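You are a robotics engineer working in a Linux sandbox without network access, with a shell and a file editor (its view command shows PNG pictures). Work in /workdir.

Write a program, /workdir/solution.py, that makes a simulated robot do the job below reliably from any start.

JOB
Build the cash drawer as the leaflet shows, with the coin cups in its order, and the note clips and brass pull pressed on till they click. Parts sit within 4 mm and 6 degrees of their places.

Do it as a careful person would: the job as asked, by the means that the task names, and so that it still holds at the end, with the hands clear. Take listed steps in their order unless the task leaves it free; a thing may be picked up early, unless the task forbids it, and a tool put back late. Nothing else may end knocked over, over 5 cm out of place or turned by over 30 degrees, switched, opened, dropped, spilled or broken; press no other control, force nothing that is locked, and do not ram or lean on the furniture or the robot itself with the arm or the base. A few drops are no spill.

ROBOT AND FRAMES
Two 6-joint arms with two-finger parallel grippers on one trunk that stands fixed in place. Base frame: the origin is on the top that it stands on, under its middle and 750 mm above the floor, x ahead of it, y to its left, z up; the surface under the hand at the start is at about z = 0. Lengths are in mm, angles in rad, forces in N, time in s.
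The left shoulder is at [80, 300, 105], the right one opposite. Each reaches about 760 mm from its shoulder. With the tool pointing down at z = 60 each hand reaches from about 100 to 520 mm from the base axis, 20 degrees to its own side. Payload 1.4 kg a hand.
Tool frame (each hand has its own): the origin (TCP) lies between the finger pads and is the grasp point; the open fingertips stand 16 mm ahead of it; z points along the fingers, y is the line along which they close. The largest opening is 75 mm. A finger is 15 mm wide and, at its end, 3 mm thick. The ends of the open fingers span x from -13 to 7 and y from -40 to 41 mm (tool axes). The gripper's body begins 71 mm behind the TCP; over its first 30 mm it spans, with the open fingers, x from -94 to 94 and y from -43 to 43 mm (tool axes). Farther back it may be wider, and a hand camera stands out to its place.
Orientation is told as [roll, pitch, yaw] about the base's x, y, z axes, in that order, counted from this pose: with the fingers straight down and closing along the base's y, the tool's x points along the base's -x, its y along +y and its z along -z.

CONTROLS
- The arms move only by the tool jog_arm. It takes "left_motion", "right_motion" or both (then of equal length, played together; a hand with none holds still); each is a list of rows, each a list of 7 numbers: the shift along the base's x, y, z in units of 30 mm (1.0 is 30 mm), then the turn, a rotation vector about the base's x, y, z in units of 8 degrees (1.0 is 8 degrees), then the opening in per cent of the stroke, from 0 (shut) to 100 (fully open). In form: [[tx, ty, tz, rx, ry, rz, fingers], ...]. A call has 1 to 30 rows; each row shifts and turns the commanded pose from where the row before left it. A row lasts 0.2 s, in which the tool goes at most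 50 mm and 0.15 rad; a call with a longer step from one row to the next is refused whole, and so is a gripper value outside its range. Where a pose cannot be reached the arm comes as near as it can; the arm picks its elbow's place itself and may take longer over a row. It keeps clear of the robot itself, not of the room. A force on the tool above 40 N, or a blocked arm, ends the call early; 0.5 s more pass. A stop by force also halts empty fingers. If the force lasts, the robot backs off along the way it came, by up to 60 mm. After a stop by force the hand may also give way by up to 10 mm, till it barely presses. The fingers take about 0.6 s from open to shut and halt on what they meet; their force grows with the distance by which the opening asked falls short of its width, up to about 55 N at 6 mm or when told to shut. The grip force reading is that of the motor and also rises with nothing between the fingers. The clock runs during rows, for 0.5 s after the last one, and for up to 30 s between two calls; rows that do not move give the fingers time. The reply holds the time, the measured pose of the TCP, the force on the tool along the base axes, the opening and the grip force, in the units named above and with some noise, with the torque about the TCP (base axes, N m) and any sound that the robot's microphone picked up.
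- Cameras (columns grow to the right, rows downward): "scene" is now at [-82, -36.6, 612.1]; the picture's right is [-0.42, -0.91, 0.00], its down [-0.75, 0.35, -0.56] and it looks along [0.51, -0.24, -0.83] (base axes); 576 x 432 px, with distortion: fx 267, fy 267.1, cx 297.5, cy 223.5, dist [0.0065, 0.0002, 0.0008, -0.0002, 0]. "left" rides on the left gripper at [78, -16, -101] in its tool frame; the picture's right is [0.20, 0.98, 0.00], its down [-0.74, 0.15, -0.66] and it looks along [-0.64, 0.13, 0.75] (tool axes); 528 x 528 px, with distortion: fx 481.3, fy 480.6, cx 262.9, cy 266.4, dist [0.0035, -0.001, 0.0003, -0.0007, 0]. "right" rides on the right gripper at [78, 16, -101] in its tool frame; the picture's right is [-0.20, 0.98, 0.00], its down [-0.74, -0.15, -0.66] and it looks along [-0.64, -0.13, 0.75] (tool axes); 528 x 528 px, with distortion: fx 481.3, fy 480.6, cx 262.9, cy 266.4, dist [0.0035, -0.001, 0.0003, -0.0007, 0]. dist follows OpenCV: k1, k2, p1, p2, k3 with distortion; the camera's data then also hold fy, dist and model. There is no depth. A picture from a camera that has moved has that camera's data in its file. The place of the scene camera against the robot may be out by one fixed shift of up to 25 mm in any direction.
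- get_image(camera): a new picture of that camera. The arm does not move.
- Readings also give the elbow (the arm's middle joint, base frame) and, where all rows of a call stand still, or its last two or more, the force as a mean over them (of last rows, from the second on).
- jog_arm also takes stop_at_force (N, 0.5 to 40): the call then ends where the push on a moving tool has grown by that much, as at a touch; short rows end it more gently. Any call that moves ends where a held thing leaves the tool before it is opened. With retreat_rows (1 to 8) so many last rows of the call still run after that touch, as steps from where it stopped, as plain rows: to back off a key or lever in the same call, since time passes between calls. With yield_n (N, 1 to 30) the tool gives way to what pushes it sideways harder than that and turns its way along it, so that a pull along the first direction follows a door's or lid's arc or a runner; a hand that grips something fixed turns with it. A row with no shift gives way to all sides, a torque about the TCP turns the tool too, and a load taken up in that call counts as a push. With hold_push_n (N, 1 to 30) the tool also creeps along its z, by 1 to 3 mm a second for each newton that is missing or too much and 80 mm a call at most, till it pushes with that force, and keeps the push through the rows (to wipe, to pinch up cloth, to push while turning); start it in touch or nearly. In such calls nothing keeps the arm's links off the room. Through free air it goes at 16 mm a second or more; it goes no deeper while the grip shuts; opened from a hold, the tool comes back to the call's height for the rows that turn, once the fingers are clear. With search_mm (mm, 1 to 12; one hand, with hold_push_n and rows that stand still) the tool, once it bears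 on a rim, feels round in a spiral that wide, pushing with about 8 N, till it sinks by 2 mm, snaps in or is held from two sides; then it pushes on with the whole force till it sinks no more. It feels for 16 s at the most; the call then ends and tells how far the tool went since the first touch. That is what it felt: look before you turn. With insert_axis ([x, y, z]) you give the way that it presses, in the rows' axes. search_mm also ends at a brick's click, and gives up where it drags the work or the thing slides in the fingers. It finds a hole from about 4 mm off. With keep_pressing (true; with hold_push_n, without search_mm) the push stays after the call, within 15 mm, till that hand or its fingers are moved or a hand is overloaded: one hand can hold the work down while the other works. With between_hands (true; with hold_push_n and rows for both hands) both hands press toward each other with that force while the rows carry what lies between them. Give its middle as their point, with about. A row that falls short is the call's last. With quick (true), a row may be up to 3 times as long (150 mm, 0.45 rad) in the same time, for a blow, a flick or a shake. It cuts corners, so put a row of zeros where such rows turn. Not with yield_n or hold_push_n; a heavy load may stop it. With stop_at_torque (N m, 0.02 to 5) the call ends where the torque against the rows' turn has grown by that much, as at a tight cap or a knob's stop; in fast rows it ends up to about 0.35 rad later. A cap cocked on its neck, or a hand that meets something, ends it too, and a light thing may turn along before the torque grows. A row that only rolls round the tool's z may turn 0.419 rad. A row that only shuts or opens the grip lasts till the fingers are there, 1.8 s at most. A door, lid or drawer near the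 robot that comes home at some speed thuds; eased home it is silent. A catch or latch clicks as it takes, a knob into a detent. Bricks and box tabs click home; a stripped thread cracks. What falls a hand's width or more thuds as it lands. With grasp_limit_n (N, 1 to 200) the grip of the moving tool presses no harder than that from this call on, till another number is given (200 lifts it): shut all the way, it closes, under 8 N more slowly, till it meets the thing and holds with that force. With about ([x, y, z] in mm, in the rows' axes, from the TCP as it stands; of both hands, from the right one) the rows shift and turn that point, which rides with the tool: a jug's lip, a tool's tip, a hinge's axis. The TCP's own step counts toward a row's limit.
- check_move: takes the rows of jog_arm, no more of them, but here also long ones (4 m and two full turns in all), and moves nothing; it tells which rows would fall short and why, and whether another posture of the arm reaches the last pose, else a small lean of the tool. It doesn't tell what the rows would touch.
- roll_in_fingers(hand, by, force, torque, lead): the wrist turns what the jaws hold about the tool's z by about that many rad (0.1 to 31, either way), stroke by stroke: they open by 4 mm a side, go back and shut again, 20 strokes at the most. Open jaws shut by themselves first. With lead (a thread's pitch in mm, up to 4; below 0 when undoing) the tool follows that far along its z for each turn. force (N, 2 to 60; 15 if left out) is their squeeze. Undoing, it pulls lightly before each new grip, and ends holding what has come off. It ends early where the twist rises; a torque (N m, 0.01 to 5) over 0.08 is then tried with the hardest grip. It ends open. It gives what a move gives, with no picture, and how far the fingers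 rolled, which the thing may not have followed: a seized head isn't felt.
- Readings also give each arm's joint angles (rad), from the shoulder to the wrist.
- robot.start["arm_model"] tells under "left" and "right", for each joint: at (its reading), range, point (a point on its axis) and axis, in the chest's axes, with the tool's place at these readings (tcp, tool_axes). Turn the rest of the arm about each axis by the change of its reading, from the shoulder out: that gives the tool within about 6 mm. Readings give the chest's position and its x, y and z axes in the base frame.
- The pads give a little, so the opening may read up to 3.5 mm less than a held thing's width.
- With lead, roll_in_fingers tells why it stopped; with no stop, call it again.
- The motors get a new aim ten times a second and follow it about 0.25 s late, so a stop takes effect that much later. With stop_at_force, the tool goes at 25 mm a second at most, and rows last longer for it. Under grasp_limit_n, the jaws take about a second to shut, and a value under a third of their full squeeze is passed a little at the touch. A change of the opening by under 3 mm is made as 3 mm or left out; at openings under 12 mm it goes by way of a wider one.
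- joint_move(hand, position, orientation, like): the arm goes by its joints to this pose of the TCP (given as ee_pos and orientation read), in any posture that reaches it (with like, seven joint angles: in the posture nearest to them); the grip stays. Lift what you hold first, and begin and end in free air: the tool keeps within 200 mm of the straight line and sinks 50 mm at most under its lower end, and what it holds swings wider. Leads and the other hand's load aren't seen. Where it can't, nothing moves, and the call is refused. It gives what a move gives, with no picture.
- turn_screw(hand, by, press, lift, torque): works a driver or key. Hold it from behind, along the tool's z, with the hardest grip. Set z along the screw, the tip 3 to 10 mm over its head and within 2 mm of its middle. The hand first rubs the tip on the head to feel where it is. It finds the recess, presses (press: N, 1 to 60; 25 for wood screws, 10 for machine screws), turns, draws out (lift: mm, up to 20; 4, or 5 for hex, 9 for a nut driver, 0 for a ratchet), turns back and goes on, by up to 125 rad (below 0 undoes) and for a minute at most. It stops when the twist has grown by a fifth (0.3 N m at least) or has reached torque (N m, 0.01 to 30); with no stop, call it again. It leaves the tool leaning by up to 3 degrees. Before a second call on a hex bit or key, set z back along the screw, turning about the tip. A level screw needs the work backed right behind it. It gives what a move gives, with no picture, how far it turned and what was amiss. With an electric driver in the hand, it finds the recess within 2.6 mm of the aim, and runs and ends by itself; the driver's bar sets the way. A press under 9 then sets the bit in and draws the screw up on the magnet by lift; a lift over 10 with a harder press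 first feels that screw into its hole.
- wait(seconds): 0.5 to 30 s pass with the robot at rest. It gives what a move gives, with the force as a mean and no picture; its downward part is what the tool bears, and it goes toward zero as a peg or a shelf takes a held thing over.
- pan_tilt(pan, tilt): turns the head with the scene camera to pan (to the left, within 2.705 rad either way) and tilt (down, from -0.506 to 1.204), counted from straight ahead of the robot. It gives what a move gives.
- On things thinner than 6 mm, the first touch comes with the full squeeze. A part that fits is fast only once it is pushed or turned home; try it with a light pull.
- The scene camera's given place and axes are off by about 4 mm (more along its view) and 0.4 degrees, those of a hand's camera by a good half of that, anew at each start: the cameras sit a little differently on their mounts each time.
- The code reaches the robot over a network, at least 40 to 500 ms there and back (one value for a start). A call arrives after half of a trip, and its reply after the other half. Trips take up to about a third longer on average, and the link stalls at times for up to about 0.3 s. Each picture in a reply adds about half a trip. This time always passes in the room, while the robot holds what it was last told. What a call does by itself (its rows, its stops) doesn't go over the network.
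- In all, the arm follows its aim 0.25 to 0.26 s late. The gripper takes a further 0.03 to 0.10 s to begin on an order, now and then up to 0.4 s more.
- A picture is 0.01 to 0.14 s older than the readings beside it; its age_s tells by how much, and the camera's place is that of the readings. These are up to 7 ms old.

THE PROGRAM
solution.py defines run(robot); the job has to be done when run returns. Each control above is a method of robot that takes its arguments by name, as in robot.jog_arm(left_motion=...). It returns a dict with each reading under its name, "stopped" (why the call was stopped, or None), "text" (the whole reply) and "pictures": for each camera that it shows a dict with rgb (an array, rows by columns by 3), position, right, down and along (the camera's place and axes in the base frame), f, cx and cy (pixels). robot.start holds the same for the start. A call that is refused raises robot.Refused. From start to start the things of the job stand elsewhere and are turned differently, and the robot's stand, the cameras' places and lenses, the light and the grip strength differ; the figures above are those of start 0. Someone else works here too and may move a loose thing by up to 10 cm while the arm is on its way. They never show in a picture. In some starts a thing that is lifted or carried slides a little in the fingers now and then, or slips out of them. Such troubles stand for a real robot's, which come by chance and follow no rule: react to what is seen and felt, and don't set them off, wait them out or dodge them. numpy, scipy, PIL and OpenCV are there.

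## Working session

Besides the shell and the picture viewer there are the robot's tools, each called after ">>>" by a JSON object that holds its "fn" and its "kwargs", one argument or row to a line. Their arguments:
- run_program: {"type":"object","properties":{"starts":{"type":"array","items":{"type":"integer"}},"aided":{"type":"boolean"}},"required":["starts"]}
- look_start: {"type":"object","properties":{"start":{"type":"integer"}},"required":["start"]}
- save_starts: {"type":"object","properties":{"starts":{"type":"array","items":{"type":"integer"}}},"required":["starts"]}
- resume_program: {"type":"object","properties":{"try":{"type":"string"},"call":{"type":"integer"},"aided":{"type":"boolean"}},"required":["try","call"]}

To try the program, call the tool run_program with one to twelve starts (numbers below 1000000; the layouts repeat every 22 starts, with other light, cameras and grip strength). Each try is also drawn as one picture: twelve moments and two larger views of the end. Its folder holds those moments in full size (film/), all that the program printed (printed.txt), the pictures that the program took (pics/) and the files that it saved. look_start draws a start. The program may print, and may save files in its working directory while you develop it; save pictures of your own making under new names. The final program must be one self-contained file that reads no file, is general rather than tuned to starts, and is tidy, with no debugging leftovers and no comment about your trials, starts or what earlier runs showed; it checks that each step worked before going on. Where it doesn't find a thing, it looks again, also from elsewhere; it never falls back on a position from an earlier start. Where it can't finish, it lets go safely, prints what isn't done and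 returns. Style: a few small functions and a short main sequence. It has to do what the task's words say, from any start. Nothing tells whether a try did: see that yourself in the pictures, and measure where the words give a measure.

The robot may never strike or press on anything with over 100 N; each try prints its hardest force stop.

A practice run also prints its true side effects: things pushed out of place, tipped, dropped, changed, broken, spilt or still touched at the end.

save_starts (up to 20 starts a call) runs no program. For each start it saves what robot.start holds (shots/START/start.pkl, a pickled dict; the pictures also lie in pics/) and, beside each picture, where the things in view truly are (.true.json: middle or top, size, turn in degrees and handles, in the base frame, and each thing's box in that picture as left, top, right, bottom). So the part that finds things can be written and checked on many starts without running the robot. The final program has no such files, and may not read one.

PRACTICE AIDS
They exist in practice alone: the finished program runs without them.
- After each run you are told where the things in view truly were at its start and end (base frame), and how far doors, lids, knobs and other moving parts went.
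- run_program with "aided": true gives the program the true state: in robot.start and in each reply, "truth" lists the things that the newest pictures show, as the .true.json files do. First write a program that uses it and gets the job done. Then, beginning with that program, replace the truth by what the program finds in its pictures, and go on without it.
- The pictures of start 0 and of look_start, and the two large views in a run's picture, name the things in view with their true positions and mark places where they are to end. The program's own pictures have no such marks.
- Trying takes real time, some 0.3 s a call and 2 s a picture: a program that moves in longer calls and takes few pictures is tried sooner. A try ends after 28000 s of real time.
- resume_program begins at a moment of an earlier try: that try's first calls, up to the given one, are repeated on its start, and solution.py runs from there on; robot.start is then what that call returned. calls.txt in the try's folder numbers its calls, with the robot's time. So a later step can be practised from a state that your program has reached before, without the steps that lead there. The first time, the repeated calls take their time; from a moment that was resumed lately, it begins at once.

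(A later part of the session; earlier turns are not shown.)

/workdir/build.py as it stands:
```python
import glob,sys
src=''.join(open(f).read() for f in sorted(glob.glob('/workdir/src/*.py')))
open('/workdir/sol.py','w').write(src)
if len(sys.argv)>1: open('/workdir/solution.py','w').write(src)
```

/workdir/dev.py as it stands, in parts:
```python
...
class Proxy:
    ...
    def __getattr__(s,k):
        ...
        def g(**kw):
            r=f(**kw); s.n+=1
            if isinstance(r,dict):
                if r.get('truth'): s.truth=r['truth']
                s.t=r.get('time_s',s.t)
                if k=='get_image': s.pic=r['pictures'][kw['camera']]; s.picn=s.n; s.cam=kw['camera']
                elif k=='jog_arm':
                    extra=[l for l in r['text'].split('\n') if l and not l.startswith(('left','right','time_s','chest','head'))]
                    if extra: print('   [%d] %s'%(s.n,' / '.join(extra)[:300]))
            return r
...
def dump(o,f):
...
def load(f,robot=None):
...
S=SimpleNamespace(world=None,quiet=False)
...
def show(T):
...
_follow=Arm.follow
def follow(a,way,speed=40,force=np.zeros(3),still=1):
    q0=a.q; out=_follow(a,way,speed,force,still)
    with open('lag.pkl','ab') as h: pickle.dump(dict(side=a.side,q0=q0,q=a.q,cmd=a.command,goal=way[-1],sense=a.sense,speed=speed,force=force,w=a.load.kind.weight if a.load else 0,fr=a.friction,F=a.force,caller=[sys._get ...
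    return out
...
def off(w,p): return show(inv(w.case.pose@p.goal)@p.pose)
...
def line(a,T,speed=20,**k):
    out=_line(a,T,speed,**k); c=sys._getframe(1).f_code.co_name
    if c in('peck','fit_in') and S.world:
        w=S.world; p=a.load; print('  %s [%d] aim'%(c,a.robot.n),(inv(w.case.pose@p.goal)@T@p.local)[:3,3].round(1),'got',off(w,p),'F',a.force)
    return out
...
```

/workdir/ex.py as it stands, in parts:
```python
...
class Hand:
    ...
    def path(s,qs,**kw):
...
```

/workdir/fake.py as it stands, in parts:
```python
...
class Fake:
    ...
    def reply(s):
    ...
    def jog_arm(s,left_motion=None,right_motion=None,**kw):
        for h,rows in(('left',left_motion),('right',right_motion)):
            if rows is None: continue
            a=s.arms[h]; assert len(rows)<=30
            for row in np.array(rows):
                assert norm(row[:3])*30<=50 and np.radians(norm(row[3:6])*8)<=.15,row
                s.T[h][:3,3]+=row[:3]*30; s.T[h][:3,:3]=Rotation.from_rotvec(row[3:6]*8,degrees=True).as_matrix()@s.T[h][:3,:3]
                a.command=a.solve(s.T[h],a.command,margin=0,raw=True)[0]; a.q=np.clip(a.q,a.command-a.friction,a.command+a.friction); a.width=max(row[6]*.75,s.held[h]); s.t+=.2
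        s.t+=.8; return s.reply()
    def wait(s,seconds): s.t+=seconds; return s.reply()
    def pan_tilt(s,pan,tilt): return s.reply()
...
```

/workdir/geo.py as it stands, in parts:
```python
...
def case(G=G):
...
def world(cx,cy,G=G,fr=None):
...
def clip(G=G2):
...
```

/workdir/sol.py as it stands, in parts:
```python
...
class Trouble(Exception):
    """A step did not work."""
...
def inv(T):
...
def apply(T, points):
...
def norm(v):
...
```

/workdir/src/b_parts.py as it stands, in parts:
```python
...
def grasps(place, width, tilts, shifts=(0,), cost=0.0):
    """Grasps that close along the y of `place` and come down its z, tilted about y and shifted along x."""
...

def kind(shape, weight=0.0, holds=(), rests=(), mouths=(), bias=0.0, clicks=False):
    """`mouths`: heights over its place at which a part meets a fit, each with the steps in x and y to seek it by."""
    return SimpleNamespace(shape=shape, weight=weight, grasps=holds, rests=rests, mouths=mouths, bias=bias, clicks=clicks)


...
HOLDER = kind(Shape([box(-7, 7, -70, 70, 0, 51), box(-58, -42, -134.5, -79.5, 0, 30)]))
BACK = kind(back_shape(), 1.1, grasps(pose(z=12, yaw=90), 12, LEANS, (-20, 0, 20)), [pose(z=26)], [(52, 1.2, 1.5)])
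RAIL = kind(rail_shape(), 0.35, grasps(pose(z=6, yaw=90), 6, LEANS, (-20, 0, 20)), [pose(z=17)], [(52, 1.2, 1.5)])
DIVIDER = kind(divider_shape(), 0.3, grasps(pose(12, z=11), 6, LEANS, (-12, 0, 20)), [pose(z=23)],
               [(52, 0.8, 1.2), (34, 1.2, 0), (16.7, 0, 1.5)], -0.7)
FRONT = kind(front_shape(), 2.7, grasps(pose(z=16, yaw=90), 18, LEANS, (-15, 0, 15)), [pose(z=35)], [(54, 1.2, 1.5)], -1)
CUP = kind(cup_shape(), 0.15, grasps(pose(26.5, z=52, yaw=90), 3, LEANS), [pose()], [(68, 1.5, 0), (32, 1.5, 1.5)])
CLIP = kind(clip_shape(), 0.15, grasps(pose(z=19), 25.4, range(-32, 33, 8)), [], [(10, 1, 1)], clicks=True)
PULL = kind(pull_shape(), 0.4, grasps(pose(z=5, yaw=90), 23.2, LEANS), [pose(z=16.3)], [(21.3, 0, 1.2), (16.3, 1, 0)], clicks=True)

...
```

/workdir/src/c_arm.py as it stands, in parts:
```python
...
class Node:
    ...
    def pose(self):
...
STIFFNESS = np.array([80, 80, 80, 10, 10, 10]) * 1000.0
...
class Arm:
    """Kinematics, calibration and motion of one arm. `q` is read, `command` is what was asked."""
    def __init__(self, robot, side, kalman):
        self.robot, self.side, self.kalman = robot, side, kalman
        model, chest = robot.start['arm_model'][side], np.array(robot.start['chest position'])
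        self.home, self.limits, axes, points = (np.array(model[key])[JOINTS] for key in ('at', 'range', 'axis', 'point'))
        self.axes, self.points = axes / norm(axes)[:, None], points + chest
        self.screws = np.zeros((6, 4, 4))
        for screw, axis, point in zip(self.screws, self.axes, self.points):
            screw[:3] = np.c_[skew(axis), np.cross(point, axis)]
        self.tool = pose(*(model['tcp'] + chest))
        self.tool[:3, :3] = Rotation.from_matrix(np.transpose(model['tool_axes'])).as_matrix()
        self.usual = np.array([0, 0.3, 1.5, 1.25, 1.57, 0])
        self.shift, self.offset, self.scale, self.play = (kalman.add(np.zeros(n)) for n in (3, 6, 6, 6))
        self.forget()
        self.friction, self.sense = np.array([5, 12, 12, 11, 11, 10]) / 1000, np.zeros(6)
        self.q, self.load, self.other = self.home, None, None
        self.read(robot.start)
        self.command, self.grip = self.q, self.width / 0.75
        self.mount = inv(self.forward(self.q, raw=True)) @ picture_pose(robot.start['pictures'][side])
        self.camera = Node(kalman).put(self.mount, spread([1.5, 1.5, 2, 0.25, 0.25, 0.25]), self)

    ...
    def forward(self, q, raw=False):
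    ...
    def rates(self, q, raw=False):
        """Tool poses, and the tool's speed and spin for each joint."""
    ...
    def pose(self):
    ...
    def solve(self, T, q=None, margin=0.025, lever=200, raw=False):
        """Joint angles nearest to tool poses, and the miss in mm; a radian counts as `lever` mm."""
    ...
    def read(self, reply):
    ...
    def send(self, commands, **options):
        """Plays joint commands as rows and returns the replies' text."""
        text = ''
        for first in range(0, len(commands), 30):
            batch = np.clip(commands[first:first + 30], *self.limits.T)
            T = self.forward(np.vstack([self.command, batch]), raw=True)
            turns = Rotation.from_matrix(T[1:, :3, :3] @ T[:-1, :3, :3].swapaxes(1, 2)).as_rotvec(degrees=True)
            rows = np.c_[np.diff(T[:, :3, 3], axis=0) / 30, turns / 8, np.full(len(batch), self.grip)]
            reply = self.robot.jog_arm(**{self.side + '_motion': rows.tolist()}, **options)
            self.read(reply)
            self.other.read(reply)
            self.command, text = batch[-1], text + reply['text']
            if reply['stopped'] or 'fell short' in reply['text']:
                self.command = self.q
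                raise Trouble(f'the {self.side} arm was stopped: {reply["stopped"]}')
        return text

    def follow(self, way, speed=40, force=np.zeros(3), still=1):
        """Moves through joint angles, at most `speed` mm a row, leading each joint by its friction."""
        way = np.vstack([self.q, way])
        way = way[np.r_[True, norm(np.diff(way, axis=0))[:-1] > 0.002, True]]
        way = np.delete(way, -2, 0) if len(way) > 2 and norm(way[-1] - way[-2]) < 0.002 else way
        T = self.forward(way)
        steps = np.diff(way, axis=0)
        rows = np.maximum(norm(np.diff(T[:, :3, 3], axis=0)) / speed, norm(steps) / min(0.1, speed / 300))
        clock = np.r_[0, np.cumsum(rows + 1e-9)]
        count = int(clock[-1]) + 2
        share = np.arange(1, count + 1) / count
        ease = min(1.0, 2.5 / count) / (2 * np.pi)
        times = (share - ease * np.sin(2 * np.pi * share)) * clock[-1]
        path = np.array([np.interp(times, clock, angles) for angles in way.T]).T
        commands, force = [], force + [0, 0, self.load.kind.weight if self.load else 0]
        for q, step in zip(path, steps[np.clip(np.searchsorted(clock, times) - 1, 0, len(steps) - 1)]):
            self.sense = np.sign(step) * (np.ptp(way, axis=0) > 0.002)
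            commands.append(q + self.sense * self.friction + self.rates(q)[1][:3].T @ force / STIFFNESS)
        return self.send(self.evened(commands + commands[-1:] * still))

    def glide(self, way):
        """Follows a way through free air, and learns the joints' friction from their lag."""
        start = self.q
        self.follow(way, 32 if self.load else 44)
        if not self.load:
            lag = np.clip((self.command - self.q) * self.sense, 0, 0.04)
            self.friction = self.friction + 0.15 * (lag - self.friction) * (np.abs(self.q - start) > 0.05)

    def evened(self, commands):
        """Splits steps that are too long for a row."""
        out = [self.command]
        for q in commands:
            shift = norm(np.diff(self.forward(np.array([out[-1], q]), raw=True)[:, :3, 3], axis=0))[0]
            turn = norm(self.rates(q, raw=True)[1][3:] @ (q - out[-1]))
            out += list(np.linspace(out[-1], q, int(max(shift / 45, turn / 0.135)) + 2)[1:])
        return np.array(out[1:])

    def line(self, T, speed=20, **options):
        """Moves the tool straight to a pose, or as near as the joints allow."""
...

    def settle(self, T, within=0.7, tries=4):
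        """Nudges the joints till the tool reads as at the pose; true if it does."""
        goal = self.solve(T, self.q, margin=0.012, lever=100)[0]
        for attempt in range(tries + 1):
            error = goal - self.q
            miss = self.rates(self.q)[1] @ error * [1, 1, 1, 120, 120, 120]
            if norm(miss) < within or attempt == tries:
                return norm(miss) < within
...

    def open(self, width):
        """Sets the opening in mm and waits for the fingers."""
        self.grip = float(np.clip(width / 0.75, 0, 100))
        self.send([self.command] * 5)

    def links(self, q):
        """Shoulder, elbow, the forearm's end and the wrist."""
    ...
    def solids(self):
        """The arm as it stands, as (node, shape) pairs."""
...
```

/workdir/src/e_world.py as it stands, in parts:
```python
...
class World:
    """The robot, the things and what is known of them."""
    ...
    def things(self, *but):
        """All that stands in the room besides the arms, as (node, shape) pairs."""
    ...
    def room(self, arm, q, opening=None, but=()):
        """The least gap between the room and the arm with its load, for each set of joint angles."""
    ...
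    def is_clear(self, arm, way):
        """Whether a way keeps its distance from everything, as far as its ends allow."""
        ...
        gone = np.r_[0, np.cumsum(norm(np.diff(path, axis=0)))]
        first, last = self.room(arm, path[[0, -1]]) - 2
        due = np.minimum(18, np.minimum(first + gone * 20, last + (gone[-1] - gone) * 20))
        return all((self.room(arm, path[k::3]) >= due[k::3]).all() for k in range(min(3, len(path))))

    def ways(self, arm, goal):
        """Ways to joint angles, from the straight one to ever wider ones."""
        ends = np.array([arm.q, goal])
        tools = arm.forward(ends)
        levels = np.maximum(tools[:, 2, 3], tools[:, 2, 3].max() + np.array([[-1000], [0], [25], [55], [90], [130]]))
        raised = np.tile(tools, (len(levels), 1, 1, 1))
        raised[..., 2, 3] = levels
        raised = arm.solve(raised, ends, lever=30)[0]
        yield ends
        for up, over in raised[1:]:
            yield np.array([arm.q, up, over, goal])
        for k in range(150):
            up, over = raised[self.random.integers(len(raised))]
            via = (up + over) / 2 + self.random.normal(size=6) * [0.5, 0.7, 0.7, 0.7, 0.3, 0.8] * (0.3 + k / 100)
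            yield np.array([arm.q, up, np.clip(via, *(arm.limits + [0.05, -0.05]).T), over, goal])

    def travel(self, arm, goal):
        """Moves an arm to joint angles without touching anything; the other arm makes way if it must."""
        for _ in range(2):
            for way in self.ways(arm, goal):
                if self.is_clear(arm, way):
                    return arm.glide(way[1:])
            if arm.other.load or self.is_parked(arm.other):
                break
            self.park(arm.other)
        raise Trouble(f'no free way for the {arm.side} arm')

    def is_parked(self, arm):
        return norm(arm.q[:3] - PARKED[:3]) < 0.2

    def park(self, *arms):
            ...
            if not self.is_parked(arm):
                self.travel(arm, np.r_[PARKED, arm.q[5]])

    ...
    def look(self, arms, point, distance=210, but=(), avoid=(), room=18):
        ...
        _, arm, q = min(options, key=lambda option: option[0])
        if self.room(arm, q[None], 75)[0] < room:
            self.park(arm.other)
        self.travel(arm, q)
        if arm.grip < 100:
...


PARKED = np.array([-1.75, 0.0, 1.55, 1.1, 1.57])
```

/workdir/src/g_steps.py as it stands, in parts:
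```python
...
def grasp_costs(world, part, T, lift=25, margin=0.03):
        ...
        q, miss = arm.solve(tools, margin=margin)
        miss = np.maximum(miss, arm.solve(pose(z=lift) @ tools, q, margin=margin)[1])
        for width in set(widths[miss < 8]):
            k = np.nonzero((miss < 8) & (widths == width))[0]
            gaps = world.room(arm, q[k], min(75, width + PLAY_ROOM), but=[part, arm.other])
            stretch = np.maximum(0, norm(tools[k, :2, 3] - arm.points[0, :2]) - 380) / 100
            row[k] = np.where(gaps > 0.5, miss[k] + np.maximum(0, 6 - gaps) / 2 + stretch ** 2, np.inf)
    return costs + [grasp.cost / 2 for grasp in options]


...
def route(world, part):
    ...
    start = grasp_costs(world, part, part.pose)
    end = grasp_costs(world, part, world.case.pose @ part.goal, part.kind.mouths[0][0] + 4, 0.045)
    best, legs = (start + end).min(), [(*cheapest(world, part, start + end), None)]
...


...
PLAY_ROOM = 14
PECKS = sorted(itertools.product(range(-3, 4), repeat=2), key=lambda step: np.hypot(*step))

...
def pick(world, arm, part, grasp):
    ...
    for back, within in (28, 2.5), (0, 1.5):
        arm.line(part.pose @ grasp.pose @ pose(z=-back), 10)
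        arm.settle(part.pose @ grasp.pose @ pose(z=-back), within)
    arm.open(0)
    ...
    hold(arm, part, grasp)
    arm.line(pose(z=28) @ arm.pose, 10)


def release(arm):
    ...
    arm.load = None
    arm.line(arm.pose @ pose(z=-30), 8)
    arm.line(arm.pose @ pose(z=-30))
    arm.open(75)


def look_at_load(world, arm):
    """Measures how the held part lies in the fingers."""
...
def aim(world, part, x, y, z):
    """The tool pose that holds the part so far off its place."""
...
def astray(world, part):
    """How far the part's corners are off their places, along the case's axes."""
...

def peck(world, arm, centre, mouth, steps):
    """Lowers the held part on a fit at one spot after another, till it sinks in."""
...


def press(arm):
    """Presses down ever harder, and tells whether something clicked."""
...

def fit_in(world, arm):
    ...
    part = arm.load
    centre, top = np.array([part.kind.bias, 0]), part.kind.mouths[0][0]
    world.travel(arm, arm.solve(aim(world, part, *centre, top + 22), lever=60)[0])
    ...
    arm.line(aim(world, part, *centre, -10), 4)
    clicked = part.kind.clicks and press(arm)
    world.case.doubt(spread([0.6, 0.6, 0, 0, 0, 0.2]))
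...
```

```bash
cd /workdir; python - <<'E'
p='/workdir/src/c_arm.py'; s=open(p).read()
s=s.replace("self.friction, self.sense = np.array([5, 12, 12, 11, 11, 10]) / 1000, np.zeros(6)",
 "self.lags, self.sense = np.array([[0] * 6, [4, 14, 11, 11, 11, 10], [-5, -20, -16, -11, -11, -11]]) / 1000, np.zeros(6, int)")
s=s.replace("""            self.sense = np.sign(step) * (np.ptp(way, axis=0) > 0.002)
            commands.append(q + self.sense * self.friction + self.rates(q)[1][:3].T @ force / STIFFNESS)
        return self.send(self.evened(commands + commands[-1:] * still))
""","""            self.sense = np.sign(step).astype(int) * (np.ptp(way, axis=0) > 0.002)
            commands.append(q + self.lag(self.sense) + self.rates(q)[1][:3].T @ force / STIFFNESS)
        text = self.send(self.evened(commands + commands[-1:] * still))
        if free:
            miss = way[-1] - self.q
            if np.abs(miss).max() > 0.08:
                raise Trouble(f'the {self.side} arm was held back')
            self.lags[self.sense, range(6)] += 0.2 * np.clip(miss, -0.012, 0.012) * ((way[-1] - path[-min(4, count)]) * self.sense > 0.01)
        return text

    def lag(self, sense):
        \"\"\"How far each joint trails its command when it turns this way.\"\"\"
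        return self.lags[sense, range(6)]
""")
s=s.replace("""    def follow(self, way, speed=40, force=np.zeros(3), still=1):
        \"\"\"Moves through joint angles, at most `speed` mm a row, leading each joint by its friction.\"\"\"""",
"""    def follow(self, way, speed=40, force=np.zeros(3), still=1, free=False):
        \"\"\"Moves through joint angles, at most `speed` mm a row, leading each joint by its lag.

        A move that is `free` of all touch has to arrive, and teaches the lags.
        \"\"\"""")
a=s.index("    def glide("); b=s.index("    def evened(")
s=s[:a]+s[b:]
a=s.index("    def settle("); b=s.index("    def open(")
s=s[:a]+'''    def settle(self, T, within=1.5, tries=3):
        """Nudges the joints till the tool reads as at the pose."""
        goal = self.solve(T, self.q, margin=0.012, lever=100)[0]
        for _ in range(tries):
            error = np.clip(goal - self.q, -0.04, 0.04)
            if norm(self.rates(self.q)[1] @ error * [1, 1, 0.6, 100, 100, 100]) < within:
                return
            sense = np.sign(error).astype(int) * (np.abs(error) > 0.002)
            lead = np.where(sense == self.sense, np.clip(self.command - self.q, -0.04, 0.04), self.lag(sense))
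            command = np.where(sense, self.q + 0.8 * error + lead, self.command)
            self.sense = np.where(sense, sense, self.sense)
            self.send(self.evened([(self.command + command) / 2, command]))

'''+s[b:]
s=s.replace("if reply['stopped'] or 'fell short' in reply['text']:","if reply['stopped']:")
s=s.replace("self.send([self.command] * 5)","self.send([self.command] * 3)")
open(p,'w').write(s)

p='/workdir/src/e_world.py'; s=open(p).read()
a=s.index("    def ways("); b=s.index("    def is_parked(")
s=s[:a]+'''    def ways(self, arm, goal):
        """Ways to joint angles that pass over all loose things, from the straightest to ever wider ones."""
        ends = np.array([arm.q, goal])
        tools = arm.forward(ends)
        lowest = apply(tools, np.r_[[[0, 0, 16]], apply(arm.load.local, arm.load.shape.corners) if arm.load else np.zeros((0, 3))])
        least = tools[:, 2, 3] + np.maximum(0, 66 - lowest[..., 2].min(1)) * (norm(tools[0, :2, 3] - tools[1, :2, 3]) > 25)
        raised = np.tile(tools, (6, 1, 1, 1))
        raised[..., 2, 3] = np.maximum(least, least.max() + np.array([[-1000], [0], [25], [55], [90], [130]]))
        raised = arm.solve(raised, ends, lever=30)[0]
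        for up, over in raised:
            yield np.array([arm.q, up, over, goal])
        for k in range(150):
            up, over = raised[self.random.integers(len(raised))]
            via = (up + over) / 2 + self.random.normal(size=6) * [0.5, 0.7, 0.7, 0.7, 0.3, 0.8] * (0.3 + k / 100)
            yield np.array([arm.q, up, np.clip(via, *(arm.limits + [0.05, -0.05]).T), over, goal])

    def travel(self, arm, goal, alone=True):
        """Moves an arm to joint angles without touching anything, after the other arm has made way."""
        if alone and not arm.other.load:
            self.park(arm.other)
        for way in self.ways(arm, goal):
            if self.is_clear(arm, way):
                return arm.follow(way[1:], 36 if arm.load else 44, free=True)
        raise Trouble(f'no free way for the {arm.side} arm')

'''+s[b:]
s=s.replace("self.travel(arm, np.r_[PARKED, arm.q[5]])","self.travel(arm, np.r_[PARKED, arm.q[5]], alone=False)")
s=s.replace("""        if self.room(arm, q[None], 75)[0] < room:
            self.park(arm.other)
""","")
open(p,'w').write(s)

p='/workdir/src/b_parts.py'; s=open(p).read()
s=s.replace('''def kind(shape, weight=0.0, holds=(), rests=(), mouths=(), bias=0.0, clicks=False):
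    """`mouths`: heights over its place at which a part meets a fit, each with the steps in x and y to seek it by."""
    return SimpleNamespace(shape=shape, weight=weight, grasps=holds, rests=rests, mouths=mouths, bias=bias, clicks=clicks)''',
'''def kind(shape, weight=0.0, holds=(), rests=(), entry=0.0, bias=0.0, clicks=False):
    """`entry` is the height over its place at which a part first meets the drawer, `bias` where along x it best does."""
    return SimpleNamespace(shape=shape, weight=weight, grasps=holds, rests=rests, entry=entry, bias=bias, clicks=clicks)''')
s=s.replace("[(52, 1.2, 1.5)]","52").replace(""",
               [(52, 0.8, 1.2), (34, 1.2, 0), (16.7, 0, 1.5)], -0.7)""",", 52)").replace("[(54, 1.2, 1.5)], -1","54, -0.7").replace("[(68, 1.5, 0), (32, 1.5, 1.5)]","68").replace("[(10, 1, 1)]","10").replace("[(21.3, 0, 1.2), (16.3, 1, 0)]","21.3")
open(p,'w').write(s)

p='/workdir/src/g_steps.py'; s=open(p).read()
s=s.replace("part.kind.mouths[0][0] + 4","part.kind.entry + 4")
a=s.index("def peck("); b=s.index("def press(")
s=s[:a]+'''def peck(world, arm):
    """Lowers the held part to its seat; where it is blocked, lifts it a little and tries the spots around."""
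    part = arm.load
    spot = centre = np.array([part.kind.bias, 0])
    lowest, tries = part.kind.entry + 4, 0
    while tries < len(PECKS):
        arm.line(aim(world, part, *spot, lowest - 14), 3)
        height = astray(world, part)[:, 2].max()
        if height < lowest - 2.5:
            centre, lowest, tries = spot, height, 0
        elif height < (6 if part.kind.clicks else 3.5):
            return
        else:
            spot, tries = centre + 1.1 * np.array(PECKS[tries]), tries + 1
            arm.line(aim(world, part, *spot, lowest + 7), 4)
            arm.settle(aim(world, part, *spot, lowest + 7), tries=2)
    raise Trouble('it does not go in')


'''+s[b:]
s=s.replace("PECKS = sorted(itertools.product(range(-3, 4), repeat=2), key=lambda step: np.hypot(*step))","PECKS = sorted(itertools.product(range(-2, 3), repeat=2), key=lambda step: np.hypot(*step))[:21]")
a=s.index("    centre, top = np.array"); b=s.index("    clicked = ")
s=s[:a]+'''    world.travel(arm, arm.solve(aim(world, part, 0, 0, part.kind.entry + 32), lever=60)[0])
    for height in 20, 8:
        arm.line(aim(world, part, part.kind.bias, 0, part.kind.entry + height), 4, free=True)
        look_at_load(world, arm)
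    arm.settle(aim(world, part, part.kind.bias, 0, part.kind.entry + 7), 1.0)
    peck(world, arm)
'''+s[b:]
s=s.replace("""        arm.line(part.pose @ grasp.pose @ pose(z=-back), 10)
""","""        arm.line(part.pose @ grasp.pose @ pose(z=-back), 10, free=True)
""")
s=s.replace("arm.line(pose(z=28) @ arm.pose, 10)","arm.line(pose(z=28) @ arm.pose, 10, free=True)")
s=s.replace("""    arm.line(arm.pose @ pose(z=-30), 8)
    arm.line(arm.pose @ pose(z=-30))
""","""    arm.line(arm.pose @ pose(z=-60), 12, free=True)
""")
open(p,'w').write(s)

p='/workdir/dev.py'; s=open(p).read()
s=s.replace("not l.startswith(('left','right','time_s','chest','head'))","l.split(':')[0] not in r")
s=s.replace("def follow(a,way,speed=40,force=np.zeros(3),still=1):\n    q0=a.q; out=_follow(a,way,speed,force,still)","def follow(a,way,speed=40,force=np.zeros(3),still=1,free=False):\n    q0=a.q; out=_follow(a,way,speed,force,still,free)")
s=s.replace("fr=a.friction","fr=a.lags.copy(),free=free")
s=s.replace("print('  %s [%d] aim'%(c,a.robot.n),(inv(w.case.pose@p.goal)@T@p.local)[:3,3].round(1),'got',off(w,p),'F',a.force)","print('  [%d] aim %.1f %.1f %.0f'%(a.robot.n,*(inv(w.case.pose@p.goal)@T@p.local)[:3,3]),off(w,p),'F %.0f %.0f %.0f'%tuple(a.force))")
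s+='''
_press=sol.press
def press(a):
    f=Arm.follow
    def g(a,way,**k):
        out=f(a,way,**k); print('   press [%d]'%a.robot.n,k.get('force'),off(S.world,a.load) if a.load else '','F',a.force); return out
    Arm.follow=g
    try: return _press(a)
    finally: Arm.follow=f
sol.press=press
'''
open(p,'w').write(s)
p='/workdir/fake.py'; s=open(p).read()
s=s.replace("a.q=np.clip(a.q,a.command-a.friction,a.command+a.friction);","a.q=np.clip(a.q,a.command-a.lags[1],a.command-a.lags[2]); s.floor(h,a);")
s=s.replace("    def wait(","""    def floor(s,h,a):
        w=dev.S.world; b=w and [x for x in w.arms if x.side==h][0]
        if b and b.load and sys._getframe(1).f_back and b.load.goal is not None:
            d=inv(w.case.pose@b.load.goal)@a.forward(a.q,True)@b.load.local
            if d[2,3]<0 and norm(d[:2,3])<10: a.q=a.solve(pose(z=-d[2,3])@a.forward(a.q,True),a.q,raw=True)[0]
    def wait(""")
open(p,'w').write(s)
E
python build.py; python fake.py x4 3 2>&1 | tail -32
```

```text
route note clip [('left', '(0.0 0.0 19.0 | 180.00 32.00 180.00)', None)]
 hold [362] width 25.4 (0.1 0.0 0.1 | -0.00 0.03 0.00)
  [368] aim 0.0 0.0 30 (-5.5 7.2 25.7 | -0.97 -0.94 -0.34) F 0 0 0
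Traceback (most recent call last):
  File "/workdir/fake.py", line 39, in <module>
    blind(); os.chdir('tmp'); m=__import__(sys.argv[1]); t=time.time(); f=Fake(int(sys.argv[2])); m.run(f); print('sim',f.t,'pics',f.pics,'cpu',time.time()-t)
                                                                                                  ~~~~~^^^
  File "/workdir/x4.py", line 13, in run
    go(w,[w.back,w.rail,*w.dividers,w.front,*w.cups,*w.clips,w.pull])
    ~~^^^^^^^^^^^^^^^^^^^^^^^^^^^^^^^^^^^^^^^^^^^^^^^^^^^^^^^^^^^^^^^
  File "/workdir/x4.py", line 8, in go
    print('=====',p.name); carry_home(w,p); print('  fitted',p.fitted,off(w,p)); p.sure=True; checkpoint(w,p.name)
                           ~~~~~~~~~~^^^^^
  File "/workdir/sol.py", line 1121, in carry_home
    fit_in(world, arm)
    ~~~~~~^^^^^^^^^^^^
  File "/workdir/dev.py", line 106, in g
    out=f(*a,**k)
  File "/workdir/sol.py", line 1105, in fit_in
    arm.line(aim(world, part, part.kind.bias, 0, part.kind.entry + height), 4, free=True)
    ~~~~~~~~^^^^^^^^^^^^^^^^^^^^^^^^^^^^^^^^^^^^^^^^^^^^^^^^^^^^^^^^^^^^^^^^^^^^^^^^^^^^^
  File "/workdir/dev.py", line 117, in line
    out=_line(a,T,speed,**k); c=sys._getframe(1).f_code.co_name
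  File "/workdir/sol.py", line 472, in line
    return self.follow(self.solve(poses, self.q, margin=0.012, lever=100)[0], speed, **options)
           ~~~~~~~~~~~^^^^^^^^^^^^^^^^^^^^^^^^^^^^^^^^^^^^^^^^^^^^^^^^^^^^^^^^^^^^^^^^^^^^^^^^^
  File "/workdir/dev.py", line 98, in follow
    q0=a.q; out=_follow(a,way,speed,force,still,free)
                ~~~~~~~^^^^^^^^^^^^^^^^^^^^^^^^^^^^^^
  File "/workdir/sol.py", line 448, in follow
    raise Trouble(f'the {self.side} arm was held back')
sol.Trouble: the left arm was held back
```

```bash
cd /workdir; python - <<'E'
p='/workdir/src/g_steps.py'; s=open(p).read()
s=s.replace("""            stretch = np.maximum(0, norm(tools[k, :2, 3] - arm.points[0, :2]) - 380) / 100
""","""            stretch = np.maximum(0, norm(np.diff(arm.links(q[k])[:, [0, 2]], axis=1))[:, 0] - 420) / 25
""")
open(p,'w').write(s)
p='/workdir/src/b_parts.py'; s=open(p).read()
s=s.replace("grasps(pose(z=19), 25.4, range(-32, 33, 8)), [], 10","grasps(pose(z=19), 25.4, range(-40, 33, 8)), [pose(z=10.2, pitch=26.2)], 10")
open(p,'w').write(s)
E
python build.py; python - <<'E'
from dev import *
for p in (25,26,26.5,27):
    c=apply(pose(z=10.2,pitch=p),CLIP.shape.solids[1])[:,2].min(),apply(pose(z=10.2,pitch=p),CLIP.shape.solids[2])[:,2].min(); print(p,c)
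E
for s in 3 0; do python fake.py x4 $s 2>&1 | grep "^route\|^sim\|Trouble"|tail -7; done
```

```text
25 (np.float64(-0.04640900324045916), np.float64(-3.055473369129528))
26 (np.float64(-0.015379674001087196), np.float64(-1.424307533484038))
26.5 (np.float64(0.0013025072722836484), np.float64(-0.6073656886901588))
27 (np.float64(0.018761358845591047), np.float64(0.2103991788433408))
route black cup [('left', '(26.5 0.0 52.0 | 180.00 24.00 90.00)', None)]
route note clip [('left', '(0.0 0.0 19.0 | 180.00 40.00 180.00)', None)]
route note clip [('left', '(0.0 0.0 19.0 | 180.00 24.00 180.00)', None)]
route note clip [('left', '(0.0 0.0 19.0 | 180.00 24.00 180.00)', '(130.0 -80.0 10.2 | 0.00 26.20 30.00)'), ('right', '(0.0 0.0 19.0 | 180.00 24.00 180.00)', None)]
route brass pull [('left', '(0.0 0.0 5.0 | 180.00 24.00 90.00)', None)]
    raise Trouble(f'no free way for the {arm.side} arm')
sol.Trouble: no free way for the left arm
route divider [('right', '(12.0 0.0 11.0 | 180.00 0.00 180.00)', None)]
route divider [('right', '(12.0 0.0 11.0 | 180.00 0.00 180.00)', None)]
route oak front [('right', '(0.0 0.0 16.0 | -180.00 -16.00 -90.00)', None)]
route white cup [('right', '(26.5 0.0 52.0 | 180.00 -8.00 -90.00)', None)]
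route yellow cup [('left', '(26.5 0.0 52.0 | 180.00 24.00 90.00)', None)]
    raise Trouble(f'the {self.side} arm was held back')
sol.Trouble: the left arm was held back
```

```bash
cd /workdir; sed -i 's/\[:, 0\] - 420) \/ 25/[:, 0] - 440) \/ 25/' src/g_steps.py; sed -i 's/pose(z=10.2, pitch=26.2)/pose(z=10.2, pitch=26.9)/' src/b_parts.py; python - <<'E'
p='/workdir/dev.py'; s=open(p).read()
s=s.replace("    q0=a.q; out=_follow(a,way,speed,force,still,free)\n","""    q0=a.q
    try: out=_follow(a,way,speed,force,still,free)
    except Trouble: print('FOLLOW FAILED from',q0,'to',way[-1],'at',a.q,'cmd',a.command,show(a.pose)); raise
""")
s+='''
_travel=World.travel
def travel(w,a,goal,**k):
    try: return _travel(w,a,goal,**k)
    except Trouble:
        print('TRAVEL FAILED',a.side,a.q,show(a.pose),'->',goal,show(a.forward(goal)),'room',w.room(a,np.array([a.q,goal]))); dump((w,a,goal),'travel.pkl'); raise
World.travel=travel
'''
open(p,'w').write(s)
E
python build.py; for s in 3 0; do python fake.py x4 $s 2>&1 | grep "^route\|^sim\|Trouble\|FAILED"|tail -7; done
```

```text
route note clip [('left', '(0.0 0.0 19.0 | 180.00 32.00 180.00)', None)]
route note clip [('left', '(0.0 0.0 19.0 | 180.00 16.00 180.00)', None)]
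route note clip [('left', '(0.0 0.0 19.0 | 180.00 24.00 180.00)', '(130.0 -80.0 10.2 | 0.00 26.90 30.00)'), ('right', '(0.0 0.0 19.0 | 180.00 24.00 180.00)', None)]
route brass pull [('left', '(0.0 0.0 5.0 | 180.00 24.00 90.00)', None)]
TRAVEL FAILED left [ 1.17 -0.08  2.19  1.07  1.99  1.68] (177.0 96.3 49.4 | -179.94 23.99 -150.98) -> [ 1.05  0.13  1.68  0.97  1.37 -0.49] (226.3 -15.0 129.3 | -180.00 24.00 90.00) room [ 6.76 30.  ]
    raise Trouble(f'no free way for the {arm.side} arm')
sol.Trouble: no free way for the left arm
route oak front [('right', '(0.0 0.0 16.0 | -180.00 -16.00 -90.00)', None)]
route white cup [('right', '(26.5 0.0 52.0 | 180.00 -8.00 -90.00)', None)]
route yellow cup [('left', '(26.5 0.0 52.0 | 180.00 24.00 90.00)', None)]
FOLLOW FAILED from [ 0.45  0.1   1.89  0.97  1.19 -1.13] to [ 1.07  1.    0.17  1.51  1.37 -0.47] at [ 1.07  0.94  0.32  1.44  1.37 -0.47] cmd [ 1.07  1.02  0.15  1.52  1.38 -0.46] (298.0 -157.3 159.7 | 177.76 27.65 89.09)
TRAVEL FAILED left [ 1.07  0.94  0.32  1.44  1.37 -0.47] (298.0 -157.3 159.7 | 177.76 27.65 89.09) -> [ 1.07  1.    0.17  1.51  1.37 -0.47] (298.7 -158.4 163.5 | 177.31 28.31 88.89) room [28.92 30.  ]
    raise Trouble(f'the {self.side} arm was held back')
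sol.Trouble: the left arm was held back
```

```bash
cd /workdir; python fake.py x4 3 >/dev/null 2>&1; cat > t4.py <<'E'
from dev import *
w,a,goal=load(sys.argv[1])
for n,way in zip(range(4),w.ways(a,goal)):
    counts = np.ceil(norm(np.diff(way, axis=0)) / 0.06).astype(int)
    path = np.vstack([way[:1]] + [np.linspace(p, b, n + 1)[1:] for p, b, n in zip(way, way[1:], counts)])
    print(counts,w.room(a,path).round(0))
for nd,sh in w.things(a.load):
    print(getattr(nd,'name','-'),w.room(a,a.q[None],but=[b for b in w.bodies if b is not nd and b is not a.load]),end='; ')
E
python t4.py tmp/travel.pkl
```

```text
[ 4 39  0] [ 7.  7.  6.  7.  7.  9. 11. 13. 15. 17. 19. 21. 22. 22. 23. 23. 22. 21. 20. 19. 18. 18. 17. 16. 15. 16. 15. 13. 12. 10. 12. 13. 14. 15. 17. 18. 20. 21. 24. 24. 26. 28. 30. 30.]
[ 8 39  0] [ 7.  6.  6.  6.  5.  6. 12. 22. 30. 30. 30. 29. 28. 28. 27. 26. 26. 26. 26. 27. 27. 27. 26. 26. 26. 26. 26. 26. 26. 26. 26. 26. 26. 26. 26. 26. 26. 26. 27. 27. 27. 28. 28. 29. 30. 30. 30. 30.]
[10 39  3] [ 7.  6.  5.  5.  5.  5. 15. 25. 30. 30. 30. 30. 30. 30. 30. 30. 30. 30. 30. 30. 30. 30. 30. 30. 30. 30. 30. 30. 30. 30. 30. 30. 30. 30. 30. 30. 30. 30. 30. 30. 30. 30. 30. 30. 30. 30. 30. 30. 30.
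 30. 30. 30. 30.]
[11 38  6] [ 7.  6.  4.  4.  3. 14. 25. 30. 30. 30. 30. 30. 30. 30. 30. 30. 30. 30. 30. 30. 30. 30. 30. 30. 30. 30. 30. 30. 30. 30. 30. 30. 30. 30. 30. 30. 30. 30. 30. 30. 30. 30. 30. 30. 30. 30. 30. 30. 30.
 30. 30. 30. 30. 30. 30. 30.]
jig [28.09]; case [12.93]; rack [28.09]; clip holder [28.09]; back board [28.09]; cross rail [28.09]; divider [28.09]; divider [28.09]; oak front [6.76]; white cup [17.38]; yellow cup [21.1]; red cup [28.09]; green cup [28.09]; blue cup [28.09]; black cup [28.09]; note clip [28.09]; note clip [28.09]; note clip [28.09]; jig [28.09]; - [28.09]; 
```

```bash
cd /workdir; python - <<'E'
p='/workdir/src/e_world.py'; s=open(p).read()
s=s.replace("""        first, last = self.room(arm, path[[0, -1]]) - 2
        due = np.minimum(18, np.minimum(first + gone * 20, last + (gone[-1] - gone) * 20))
""","""        ends = self.room(arm, path[[0, -1]])
        due = np.minimum(ends - 2, ends * 0.6 - 1)[:, None] + np.maximum(0, np.array([gone, gone[-1] - gone]) - 0.5) * 25
        due = np.minimum(18, due.min(0))
""")
open(p,'w').write(s)
p='/workdir/src/c_arm.py'; s=open(p).read()
s=s.replace("        self.axes, self.points = axes /","        self.limits[2, 0] = 0.45  # a straighter elbow loses control of the reach\n        self.axes, self.points = axes /")
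open(p,'w').write(s)
p='/workdir/src/g_steps.py'; s=open(p).read()
s=s.replace("""        miss = np.maximum(miss, arm.solve(pose(z=lift) @ tools, q, margin=margin)[1])
""","""        lifted, lifted_miss = arm.solve(pose(z=lift) @ tools, q, margin=margin)
        miss = np.maximum(miss, lifted_miss)
""").replace("norm(np.diff(arm.links(q[k])[:, [0, 2]], axis=1))[:, 0] - 440) / 25","1.15 - lifted[k, 2]) / 0.22")
s=s.replace("part.kind.entry + 4, 0.045","part.kind.entry + 12, 0.04").replace("part.kind.entry + 32), lever=60","part.kind.entry + 28), lever=60")
open(p,'w').write(s)
E
python build.py; for s in 3 0; do python fake.py x4 $s 2>&1 | grep "^route\|^sim\|Trouble\|FAILED"|tail -12; done
```

```text
route oak front [('right', '(0.0 0.0 16.0 | 180.00 0.00 -90.00)', None)]
route white cup [('left', '(26.5 0.0 52.0 | 180.00 0.00 90.00)', None)]
route yellow cup [('left', '(26.5 0.0 52.0 | 180.00 -8.00 -90.00)', '(130.0 160.0 0.0 | 0.00 0.00 120.00)'), ('left', '(26.5 0.0 52.0 | 180.00 0.00 90.00)', None)]
route red cup [('right', '(26.5 0.0 52.0 | 180.00 8.00 -90.00)', None)]
route green cup [('left', '(26.5 0.0 52.0 | 180.00 16.00 90.00)', None)]
route blue cup [('left', '(26.5 0.0 52.0 | 180.00 24.00 90.00)', None)]
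route black cup [('left', '(26.5 0.0 52.0 | 180.00 0.00 90.00)', '(130.0 -40.0 0.0 | 0.00 0.00 -60.00)'), ('right', '(26.5 0.0 52.0 | 180.00 0.00 -90.00)', None)]
route note clip [('left', '(0.0 0.0 19.0 | 180.00 32.00 180.00)', None)]
route note clip [('left', '(0.0 0.0 19.0 | 180.00 16.00 180.00)', None)]
route note clip [('left', '(0.0 0.0 19.0 | 180.00 40.00 180.00)', None)]
route brass pull [('left', '(0.0 0.0 5.0 | 180.00 24.00 90.00)', None)]
sim 914.8000000000416 pics 74 cpu 13.651115655899048
route oak front [('right', '(0.0 0.0 16.0 | -180.00 -16.00 -90.00)', None)]
route white cup [('right', '(26.5 0.0 52.0 | 180.00 0.00 -90.00)', None)]
route yellow cup [('right', '(26.5 0.0 52.0 | -180.00 24.00 -90.00)', None)]
route red cup [('right', '(26.5 0.0 52.0 | 180.00 0.00 -90.00)', None)]
route green cup [('right', '(26.5 0.0 52.0 | 180.00 0.00 -90.00)', None)]
route blue cup [('right', '(26.5 0.0 52.0 | 180.00 0.00 -90.00)', None)]
route black cup [('right', '(26.5 0.0 52.0 | 180.00 0.00 90.00)', None)]
route note clip [('left', '(0.0 0.0 19.0 | 180.00 16.00 180.00)', '(220.0 0.0 10.2 | 0.00 26.90 0.00)'), ('right', '(0.0 0.0 19.0 | 180.00 0.00 180.00)', None)]
route note clip [('left', '(0.0 0.0 19.0 | 180.00 16.00 180.00)', '(220.0 40.0 10.2 | 0.00 26.90 0.00)'), ('right', '(0.0 0.0 19.0 | 180.00 8.00 180.00)', None)]
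route note clip [('right', '(0.0 0.0 19.0 | 180.00 40.00 180.00)', None)]
route brass pull [('right', '(0.0 0.0 5.0 | 180.00 16.00 90.00)', '(220.0 40.0 16.3 | 0.00 0.00 90.00)'), ('right', '(0.0 0.0 5.0 | 180.00 0.00 -90.00)', None)]
sim 902.2000000000394 pics 76 cpu 13.434271335601807
```

>>> {"fn": "run_program", "kwargs": {
  "starts": [3,0],
  "aided": true
}}

```text
start 3: the program crashed; ended at 346 s after 178 calls; force stops 0; side effects: till div0 is still touched; picture: runs/014_start3/film.png
truly, at the start (base frame, mm): notched cross rail middle [346.0, -360.0, 23.0], turned -90.0 degrees; drawer divider middle [270.0, -360.0, 29.0], turned -90.0 degrees; drawer divider middle [308.0, -360.0, 29.0], turned -90.0 degrees; grooved back board middle [388.0, -360.0, 32.0], turned -90.0 degrees; oak drawer front middle [440.0, -360.0, 41.0], turned -90.0 degrees; coin cup middle [323.0, 330.0, 27.0], turned -13.0 degrees; coin cup middle [138.0, 175.0, 27.0], turned 38.0 degrees; coin cup middle [110.0, -30.0, 27.0], turned -17.0 degrees; coin cup middle [201.0, 259.0, 27.0], turned -103.0 degrees; coin cup middle [455.0, 172.0, 27.0], turned 77.0 degrees; coin cup middle [295.0, 215.0, 27.0], turned -43.0 degrees; note clip middle [426.0, 350.0, 34.0], turned -90.0 degrees; note clip middle [426.0, 300.0, 34.0], turned -90.0 degrees; note clip middle [426.0, 250.0, 34.0], turned -90.0 degrees; brass edge pull middle [180.0, 91.0, 9.0], turned 29.0 degrees; yellow plug middle [331.0, 400.0, 7.0], turned -90.0 degrees
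truly, at the end (base frame, mm): notched cross rail middle [296.0, -14.0, 25.0], turned -90.0 degrees; drawer divider middle [331.0, 31.0, 54.0], turned 0.0 degrees; drawer divider middle [308.0, -360.0, 29.0], turned -90.0 degrees; grooved back board middle [431.0, -15.0, 34.0], turned -90.0 degrees; oak drawer front middle [440.0, -360.0, 41.0], turned -90.0 degrees; coin cup middle [323.0, 330.0, 27.0], turned -13.0 degrees; coin cup middle [138.0, 175.0, 27.0], turned 38.0 degrees; coin cup middle [110.0, -30.0, 27.0], turned -17.0 degrees; coin cup middle [201.0, 259.0, 27.0], turned -103.0 degrees; coin cup middle [455.0, 172.0, 27.0], turned 77.0 degrees; coin cup middle [295.0, 215.0, 27.0], turned -43.0 degrees; note clip middle [426.0, 350.0, 34.0], turned -90.0 degrees; note clip middle [426.0, 300.0, 34.0], turned -90.0 degrees; note clip middle [426.0, 250.0, 34.0], turned -90.0 degrees; brass edge pull middle [180.0, 91.0, 9.0], turned 29.0 degrees; cash drawer case middle [339.0, -15.0, 30.0], turned -90.0 degrees
6 0.02 -0.28) F 1 0 -2
  [140] aim -2.2 0.0 -1 (-1.0 2.3 10.8 | 0.67 -0.51 0.11) F 3 4 10
  [141] aim 0.0 -2.2 20 (1.7 -0.0 20.4 | 0.13 -0.34 0.21) F -3 -4 -2
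  [144] aim 0.0 -2.2 -1 (1.5 1.4 10.8 | 0.62 -0.81 0.12) F 3 4 9
  [145] aim -0.0 2.2 20 (0.4 3.2 21.9 | -0.06 0.17 -0.13) F -4 -6 -2
  [147] aim -0.0 2.2 -1 (2.0 2.2 10.6 | -0.00 -0.82 -0.05) F 3 4 10
  [148] aim 2.2 -0.0 20 (3.5 0.9 21.5 | -0.10 -0.18 0.24) F -3 -2 -3
  [151] aim 2.2 -0.0 -1 (2.5 2.1 10.8 | 0.07 -0.61 0.13) F 2 4 10
  [152] aim -2.2 -1.1 20 (0.1 2.1 16.5 | 0.05 -0.14 0.17) F 1 0 -2
  [155] aim -2.2 -1.1 -1 (-0.5 1.8 11.2 | 0.60 -0.67 -0.08) F 3 3 10
  [156] aim -2.2 1.1 20 (-1.1 2.2 22.7 | 0.24 -0.23 0.11) F -5 -6 -2
  [159] aim -2.2 1.1 -1 (-0.7 2.8 10.9 | 0.51 -0.78 -0.02) F 2 4 9
  [160] aim -1.1 -2.2 20 (0.3 -0.1 17.2 | 0.20 -0.16 0.23) F 0 0 -3
  [163] aim -1.1 -2.2 -1 (-1.2 -0.4 11.3 | 0.27 -0.65 0.08) F 3 4 10
  [164] aim -1.1 2.2 20 (-1.9 2.6 22.5 | 0.19 0.02 -0.06) F -5 -7 -3
  [166] aim -1.1 2.2 -1 (-0.4 2.6 10.9 | 0.29 -0.79 0.06) F 2 3 10
  [167] aim 1.1 -2.2 20 (1.3 -0.1 19.2 | 0.07 -0.07 0.37) F -1 -0 -4
  [169] aim 1.1 -2.2 -1 (2.9 0.5 10.8 | 0.36 -0.84 0.10) F 2 4 9
  [170] aim 1.1 2.2 20 (1.3 3.1 23.5 | 0.36 -0.38 -0.15) F -4 -6 -2
  [173] aim 1.1 2.2 -1 (0.6 3.3 10.7 | -0.06 -0.65 0.22) F 3 3 10
  [174] aim 2.2 -1.1 20 (2.1 0.6 16.9 | -0.08 -0.07 0.24) F -0 0 -3
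  [177] aim 2.2 -1.1 -1 (2.4 1.4 10.7 | 0.31 -0.72 0.09) F 3 4 9
  [178] aim 2.2 1.1 20 (3.0 0.9 21.1 | 0.31 -0.14 -0.07) F -5 -6 -3
Traceback (most recent call last):
  File "/workdir/x4.py", line 13, in run
    go(w,[w.back,w.rail,*w.dividers,w.front,*w.cups,*w.clips,w.pull])
    ~~^^^^^^^^^^^^^^^^^^^^^^^^^^^^^^^^^^^^^^^^^^^^^^^^^^^^^^^^^^^^^^^
  File "/workdir/x4.py", line 8, in go
    print('=====',p.name); carry_home(w,p); print('  fitted',p.fitted,off(w,p)); p.sure=True; checkpoint(w,p.name)
                           ~~~~~~~~~~^^^^^
  File "/workdir/sol.py", line 1124, in carry_home
    fit_in(world, arm)
    ~~~~~~^^^^^^^^^^^^
  File "/workdir/dev.py", line 108, in g
    out=f(*a,**k)
  File "/workdir/sol.py", line 1111, in fit_in
    peck(world, arm)
    ~~~~^^^^^^^^^^^^
  File "/workdir/sol.py", line 1089, in peck
    raise Trouble('it does not go in')
sol.Trouble: it does not go in

start 0: the program crashed; ended at 396 s after 158 calls; force stops 0; side effects: till div0 is still touched; picture: runs/014_start0/film.png
truly, at the start (base frame, mm): notched cross rail middle [346.0, -560.0, 23.0], turned -90.0 degrees; drawer divider middle [270.0, -560.0, 29.0], turned -90.0 degrees; drawer divider middle [308.0, -560.0, 29.0], turned -90.0 degrees; grooved back board middle [388.0, -560.0, 32.0], turned -90.0 degrees; oak drawer front middle [440.0, -560.0, 41.0], turned -90.0 degrees; coin cup middle [95.0, 53.0, 27.0], turned -154.0 degrees; coin cup middle [310.0, 141.0, 27.0], turned -92.0 degrees; coin cup middle [320.0, 43.0, 27.0], turned 139.0 degrees; coin cup middle [194.0, -11.0, 27.0], turned -81.0 degrees; coin cup middle [121.0, -109.0, 27.0], turned -78.0 degrees; coin cup middle [190.0, 93.0, 27.0], turned 108.0 degrees;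 note clip middle [426.0, 150.0, 34.0], turned -90.0 degrees; note clip middle [426.0, 100.0, 34.0], turned -90.0 degrees; note clip middle [426.0, 50.0, 34.0], turned -90.0 degrees; brass edge pull middle [455.0, -21.0, 9.0], turned 37.0 degrees; yellow plug middle [331.0, 280.0, 7.0], turned -90.0 degrees
truly, at the end (base frame, mm): notched cross rail middle [296.0, -216.0, 25.0], turned -90.0 degrees; drawer divider middle [331.0, -170.0, 50.0], turned 0.0 degrees; drawer divider middle [308.0, -560.0, 29.0], turned -90.0 degrees; grooved back board middle [431.0, -216.0, 34.0], turned -90.0 degrees; oak drawer front middle [440.0, -560.0, 41.0], turned -90.0 degrees; coin cup middle [95.0, 53.0, 27.0], turned -154.0 degrees; coin cup middle [310.0, 141.0, 27.0], turned -92.0 degrees; coin cup middle [320.0, 43.0, 27.0], turned 139.0 degrees; coin cup middle [194.0, -11.0, 27.0], turned -81.0 degrees; coin cup middle [121.0, -109.0, 27.0], turned -78.0 degrees; coin cup middle [190.0, 93.0, 27.0], turned 108.0 degrees; note clip middle [426.0, 150.0, 34.0], turned -90.0 degrees; note clip middle [426.0, 100.0, 34.0], turned -90.0 degrees; note clip middle [426.0, 50.0, 34.0], turned -90.0 degrees; brass edge pull middle [455.0, -21.0, 9.0], turned 37.0 degrees; cash drawer case middle [339.0, -215.0, 30.0], turned -90.0 degrees
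0 -2
  [126] aim -2.2 0.0 -3 (-2.1 0.1 9.4 | 0.16 -0.08 -0.11) F 4 2 13
  [127] aim -0.0 -2.2 18 (0.2 -2.6 18.4 | -0.17 -0.20 0.30) F -3 -1 -3
  [128] aim -0.0 -2.2 -3 (-0.2 -1.1 9.2 | 0.50 -0.18 -0.11) F 4 2 12
  [129] aim -0.0 2.2 18 (-0.8 0.2 17.3 | -0.24 -0.08 -0.22) F -6 -3 -2
  [131] aim -0.0 2.2 -3 (-0.6 1.1 9.3 | 0.00 -0.13 -0.05) F 2 1 11
  [132] aim 2.2 0.0 18 (0.3 -1.4 18.3 | -0.18 0.44 0.17) F -7 -2 -2
  [135] aim 2.2 0.0 -3 (-0.1 -0.5 9.7 | 0.03 0.51 0.05) F 5 3 13
  [136] aim -2.2 -1.1 18 (-0.7 -0.8 17.2 | 0.05 -0.36 0.07) F 2 1 -3
  [139] aim -2.2 -1.1 -3 (-1.4 -0.1 9.1 | 0.56 -0.51 -0.09) F 3 1 11
  [140] aim -2.2 1.1 18 (-1.4 0.4 17.9 | 0.13 -0.35 -0.27) F -4 -4 -1
  [141] aim -2.2 1.1 -3 (-1.7 1.0 9.3 | 0.30 -0.34 -0.21) F 4 2 13
  [142] aim -1.1 -2.2 18 (-0.7 -2.1 18.0 | -0.05 -0.24 0.01) F -0 1 -3
  [143] aim -1.1 -2.2 -3 (-1.1 -0.6 9.0 | 0.58 -0.45 -0.04) F 2 1 13
  [144] aim -1.1 2.2 18 (-0.9 0.5 16.9 | -0.22 0.04 -0.22) F -5 -3 -1
  [146] aim -1.1 2.2 -3 (-1.5 1.3 9.2 | -0.11 -0.06 -0.10) F 4 1 12
  [147] aim 1.1 -2.2 18 (-0.0 -2.0 18.4 | -0.14 0.16 0.29) F -1 2 -4
  [148] aim 1.1 -2.2 -3 (0.4 -1.6 9.2 | -0.03 -0.06 0.18) F 2 2 12
  [149] aim 1.1 2.2 18 (-0.3 0.6 18.5 | -0.08 0.22 0.00) F -3 -2 -4
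  [151] aim 1.1 2.2 -3 (-0.1 1.2 9.2 | -0.09 0.23 -0.11) F 4 2 12
  [152] aim 2.2 -1.1 18 (0.4 -1.2 16.6 | -0.15 0.45 0.28) F -0 2 -3
  [155] aim 2.2 -1.1 -3 (0.2 -0.7 9.1 | 0.37 -0.05 0.01) F 4 2 12
  [156] aim 2.2 1.1 18 (-0.2 -0.8 17.6 | -0.06 0.57 -0.01) F -6 -3 -2
Traceback (most recent call last):
  File "/workdir/x4.py", line 13, in run
    go(w,[w.back,w.rail,*w.dividers,w.front,*w.cups,*w.clips,w.pull])
    ~~^^^^^^^^^^^^^^^^^^^^^^^^^^^^^^^^^^^^^^^^^^^^^^^^^^^^^^^^^^^^^^^
  File "/workdir/x4.py", line 8, in go
    print('=====',p.name); carry_home(w,p); print('  fitted',p.fitted,off(w,p)); p.sure=True; checkpoint(w,p.name)
                           ~~~~~~~~~~^^^^^
  File "/workdir/sol.py", line 1124, in carry_home
    fit_in(world, arm)
    ~~~~~~^^^^^^^^^^^^
  File "/workdir/dev.py", line 108, in g
    out=f(*a,**k)
  File "/workdir/sol.py", line 1111, in fit_in
    peck(world, arm)
    ~~~~^^^^^^^^^^^^
  File "/workdir/sol.py", line 1089, in peck
    raise Trouble('it does not go in')
sol.Trouble: it does not go in
```

```bash
cd /workdir; ls runs | tail -3
```

```text
013_start3
014_start0
014_start3
```

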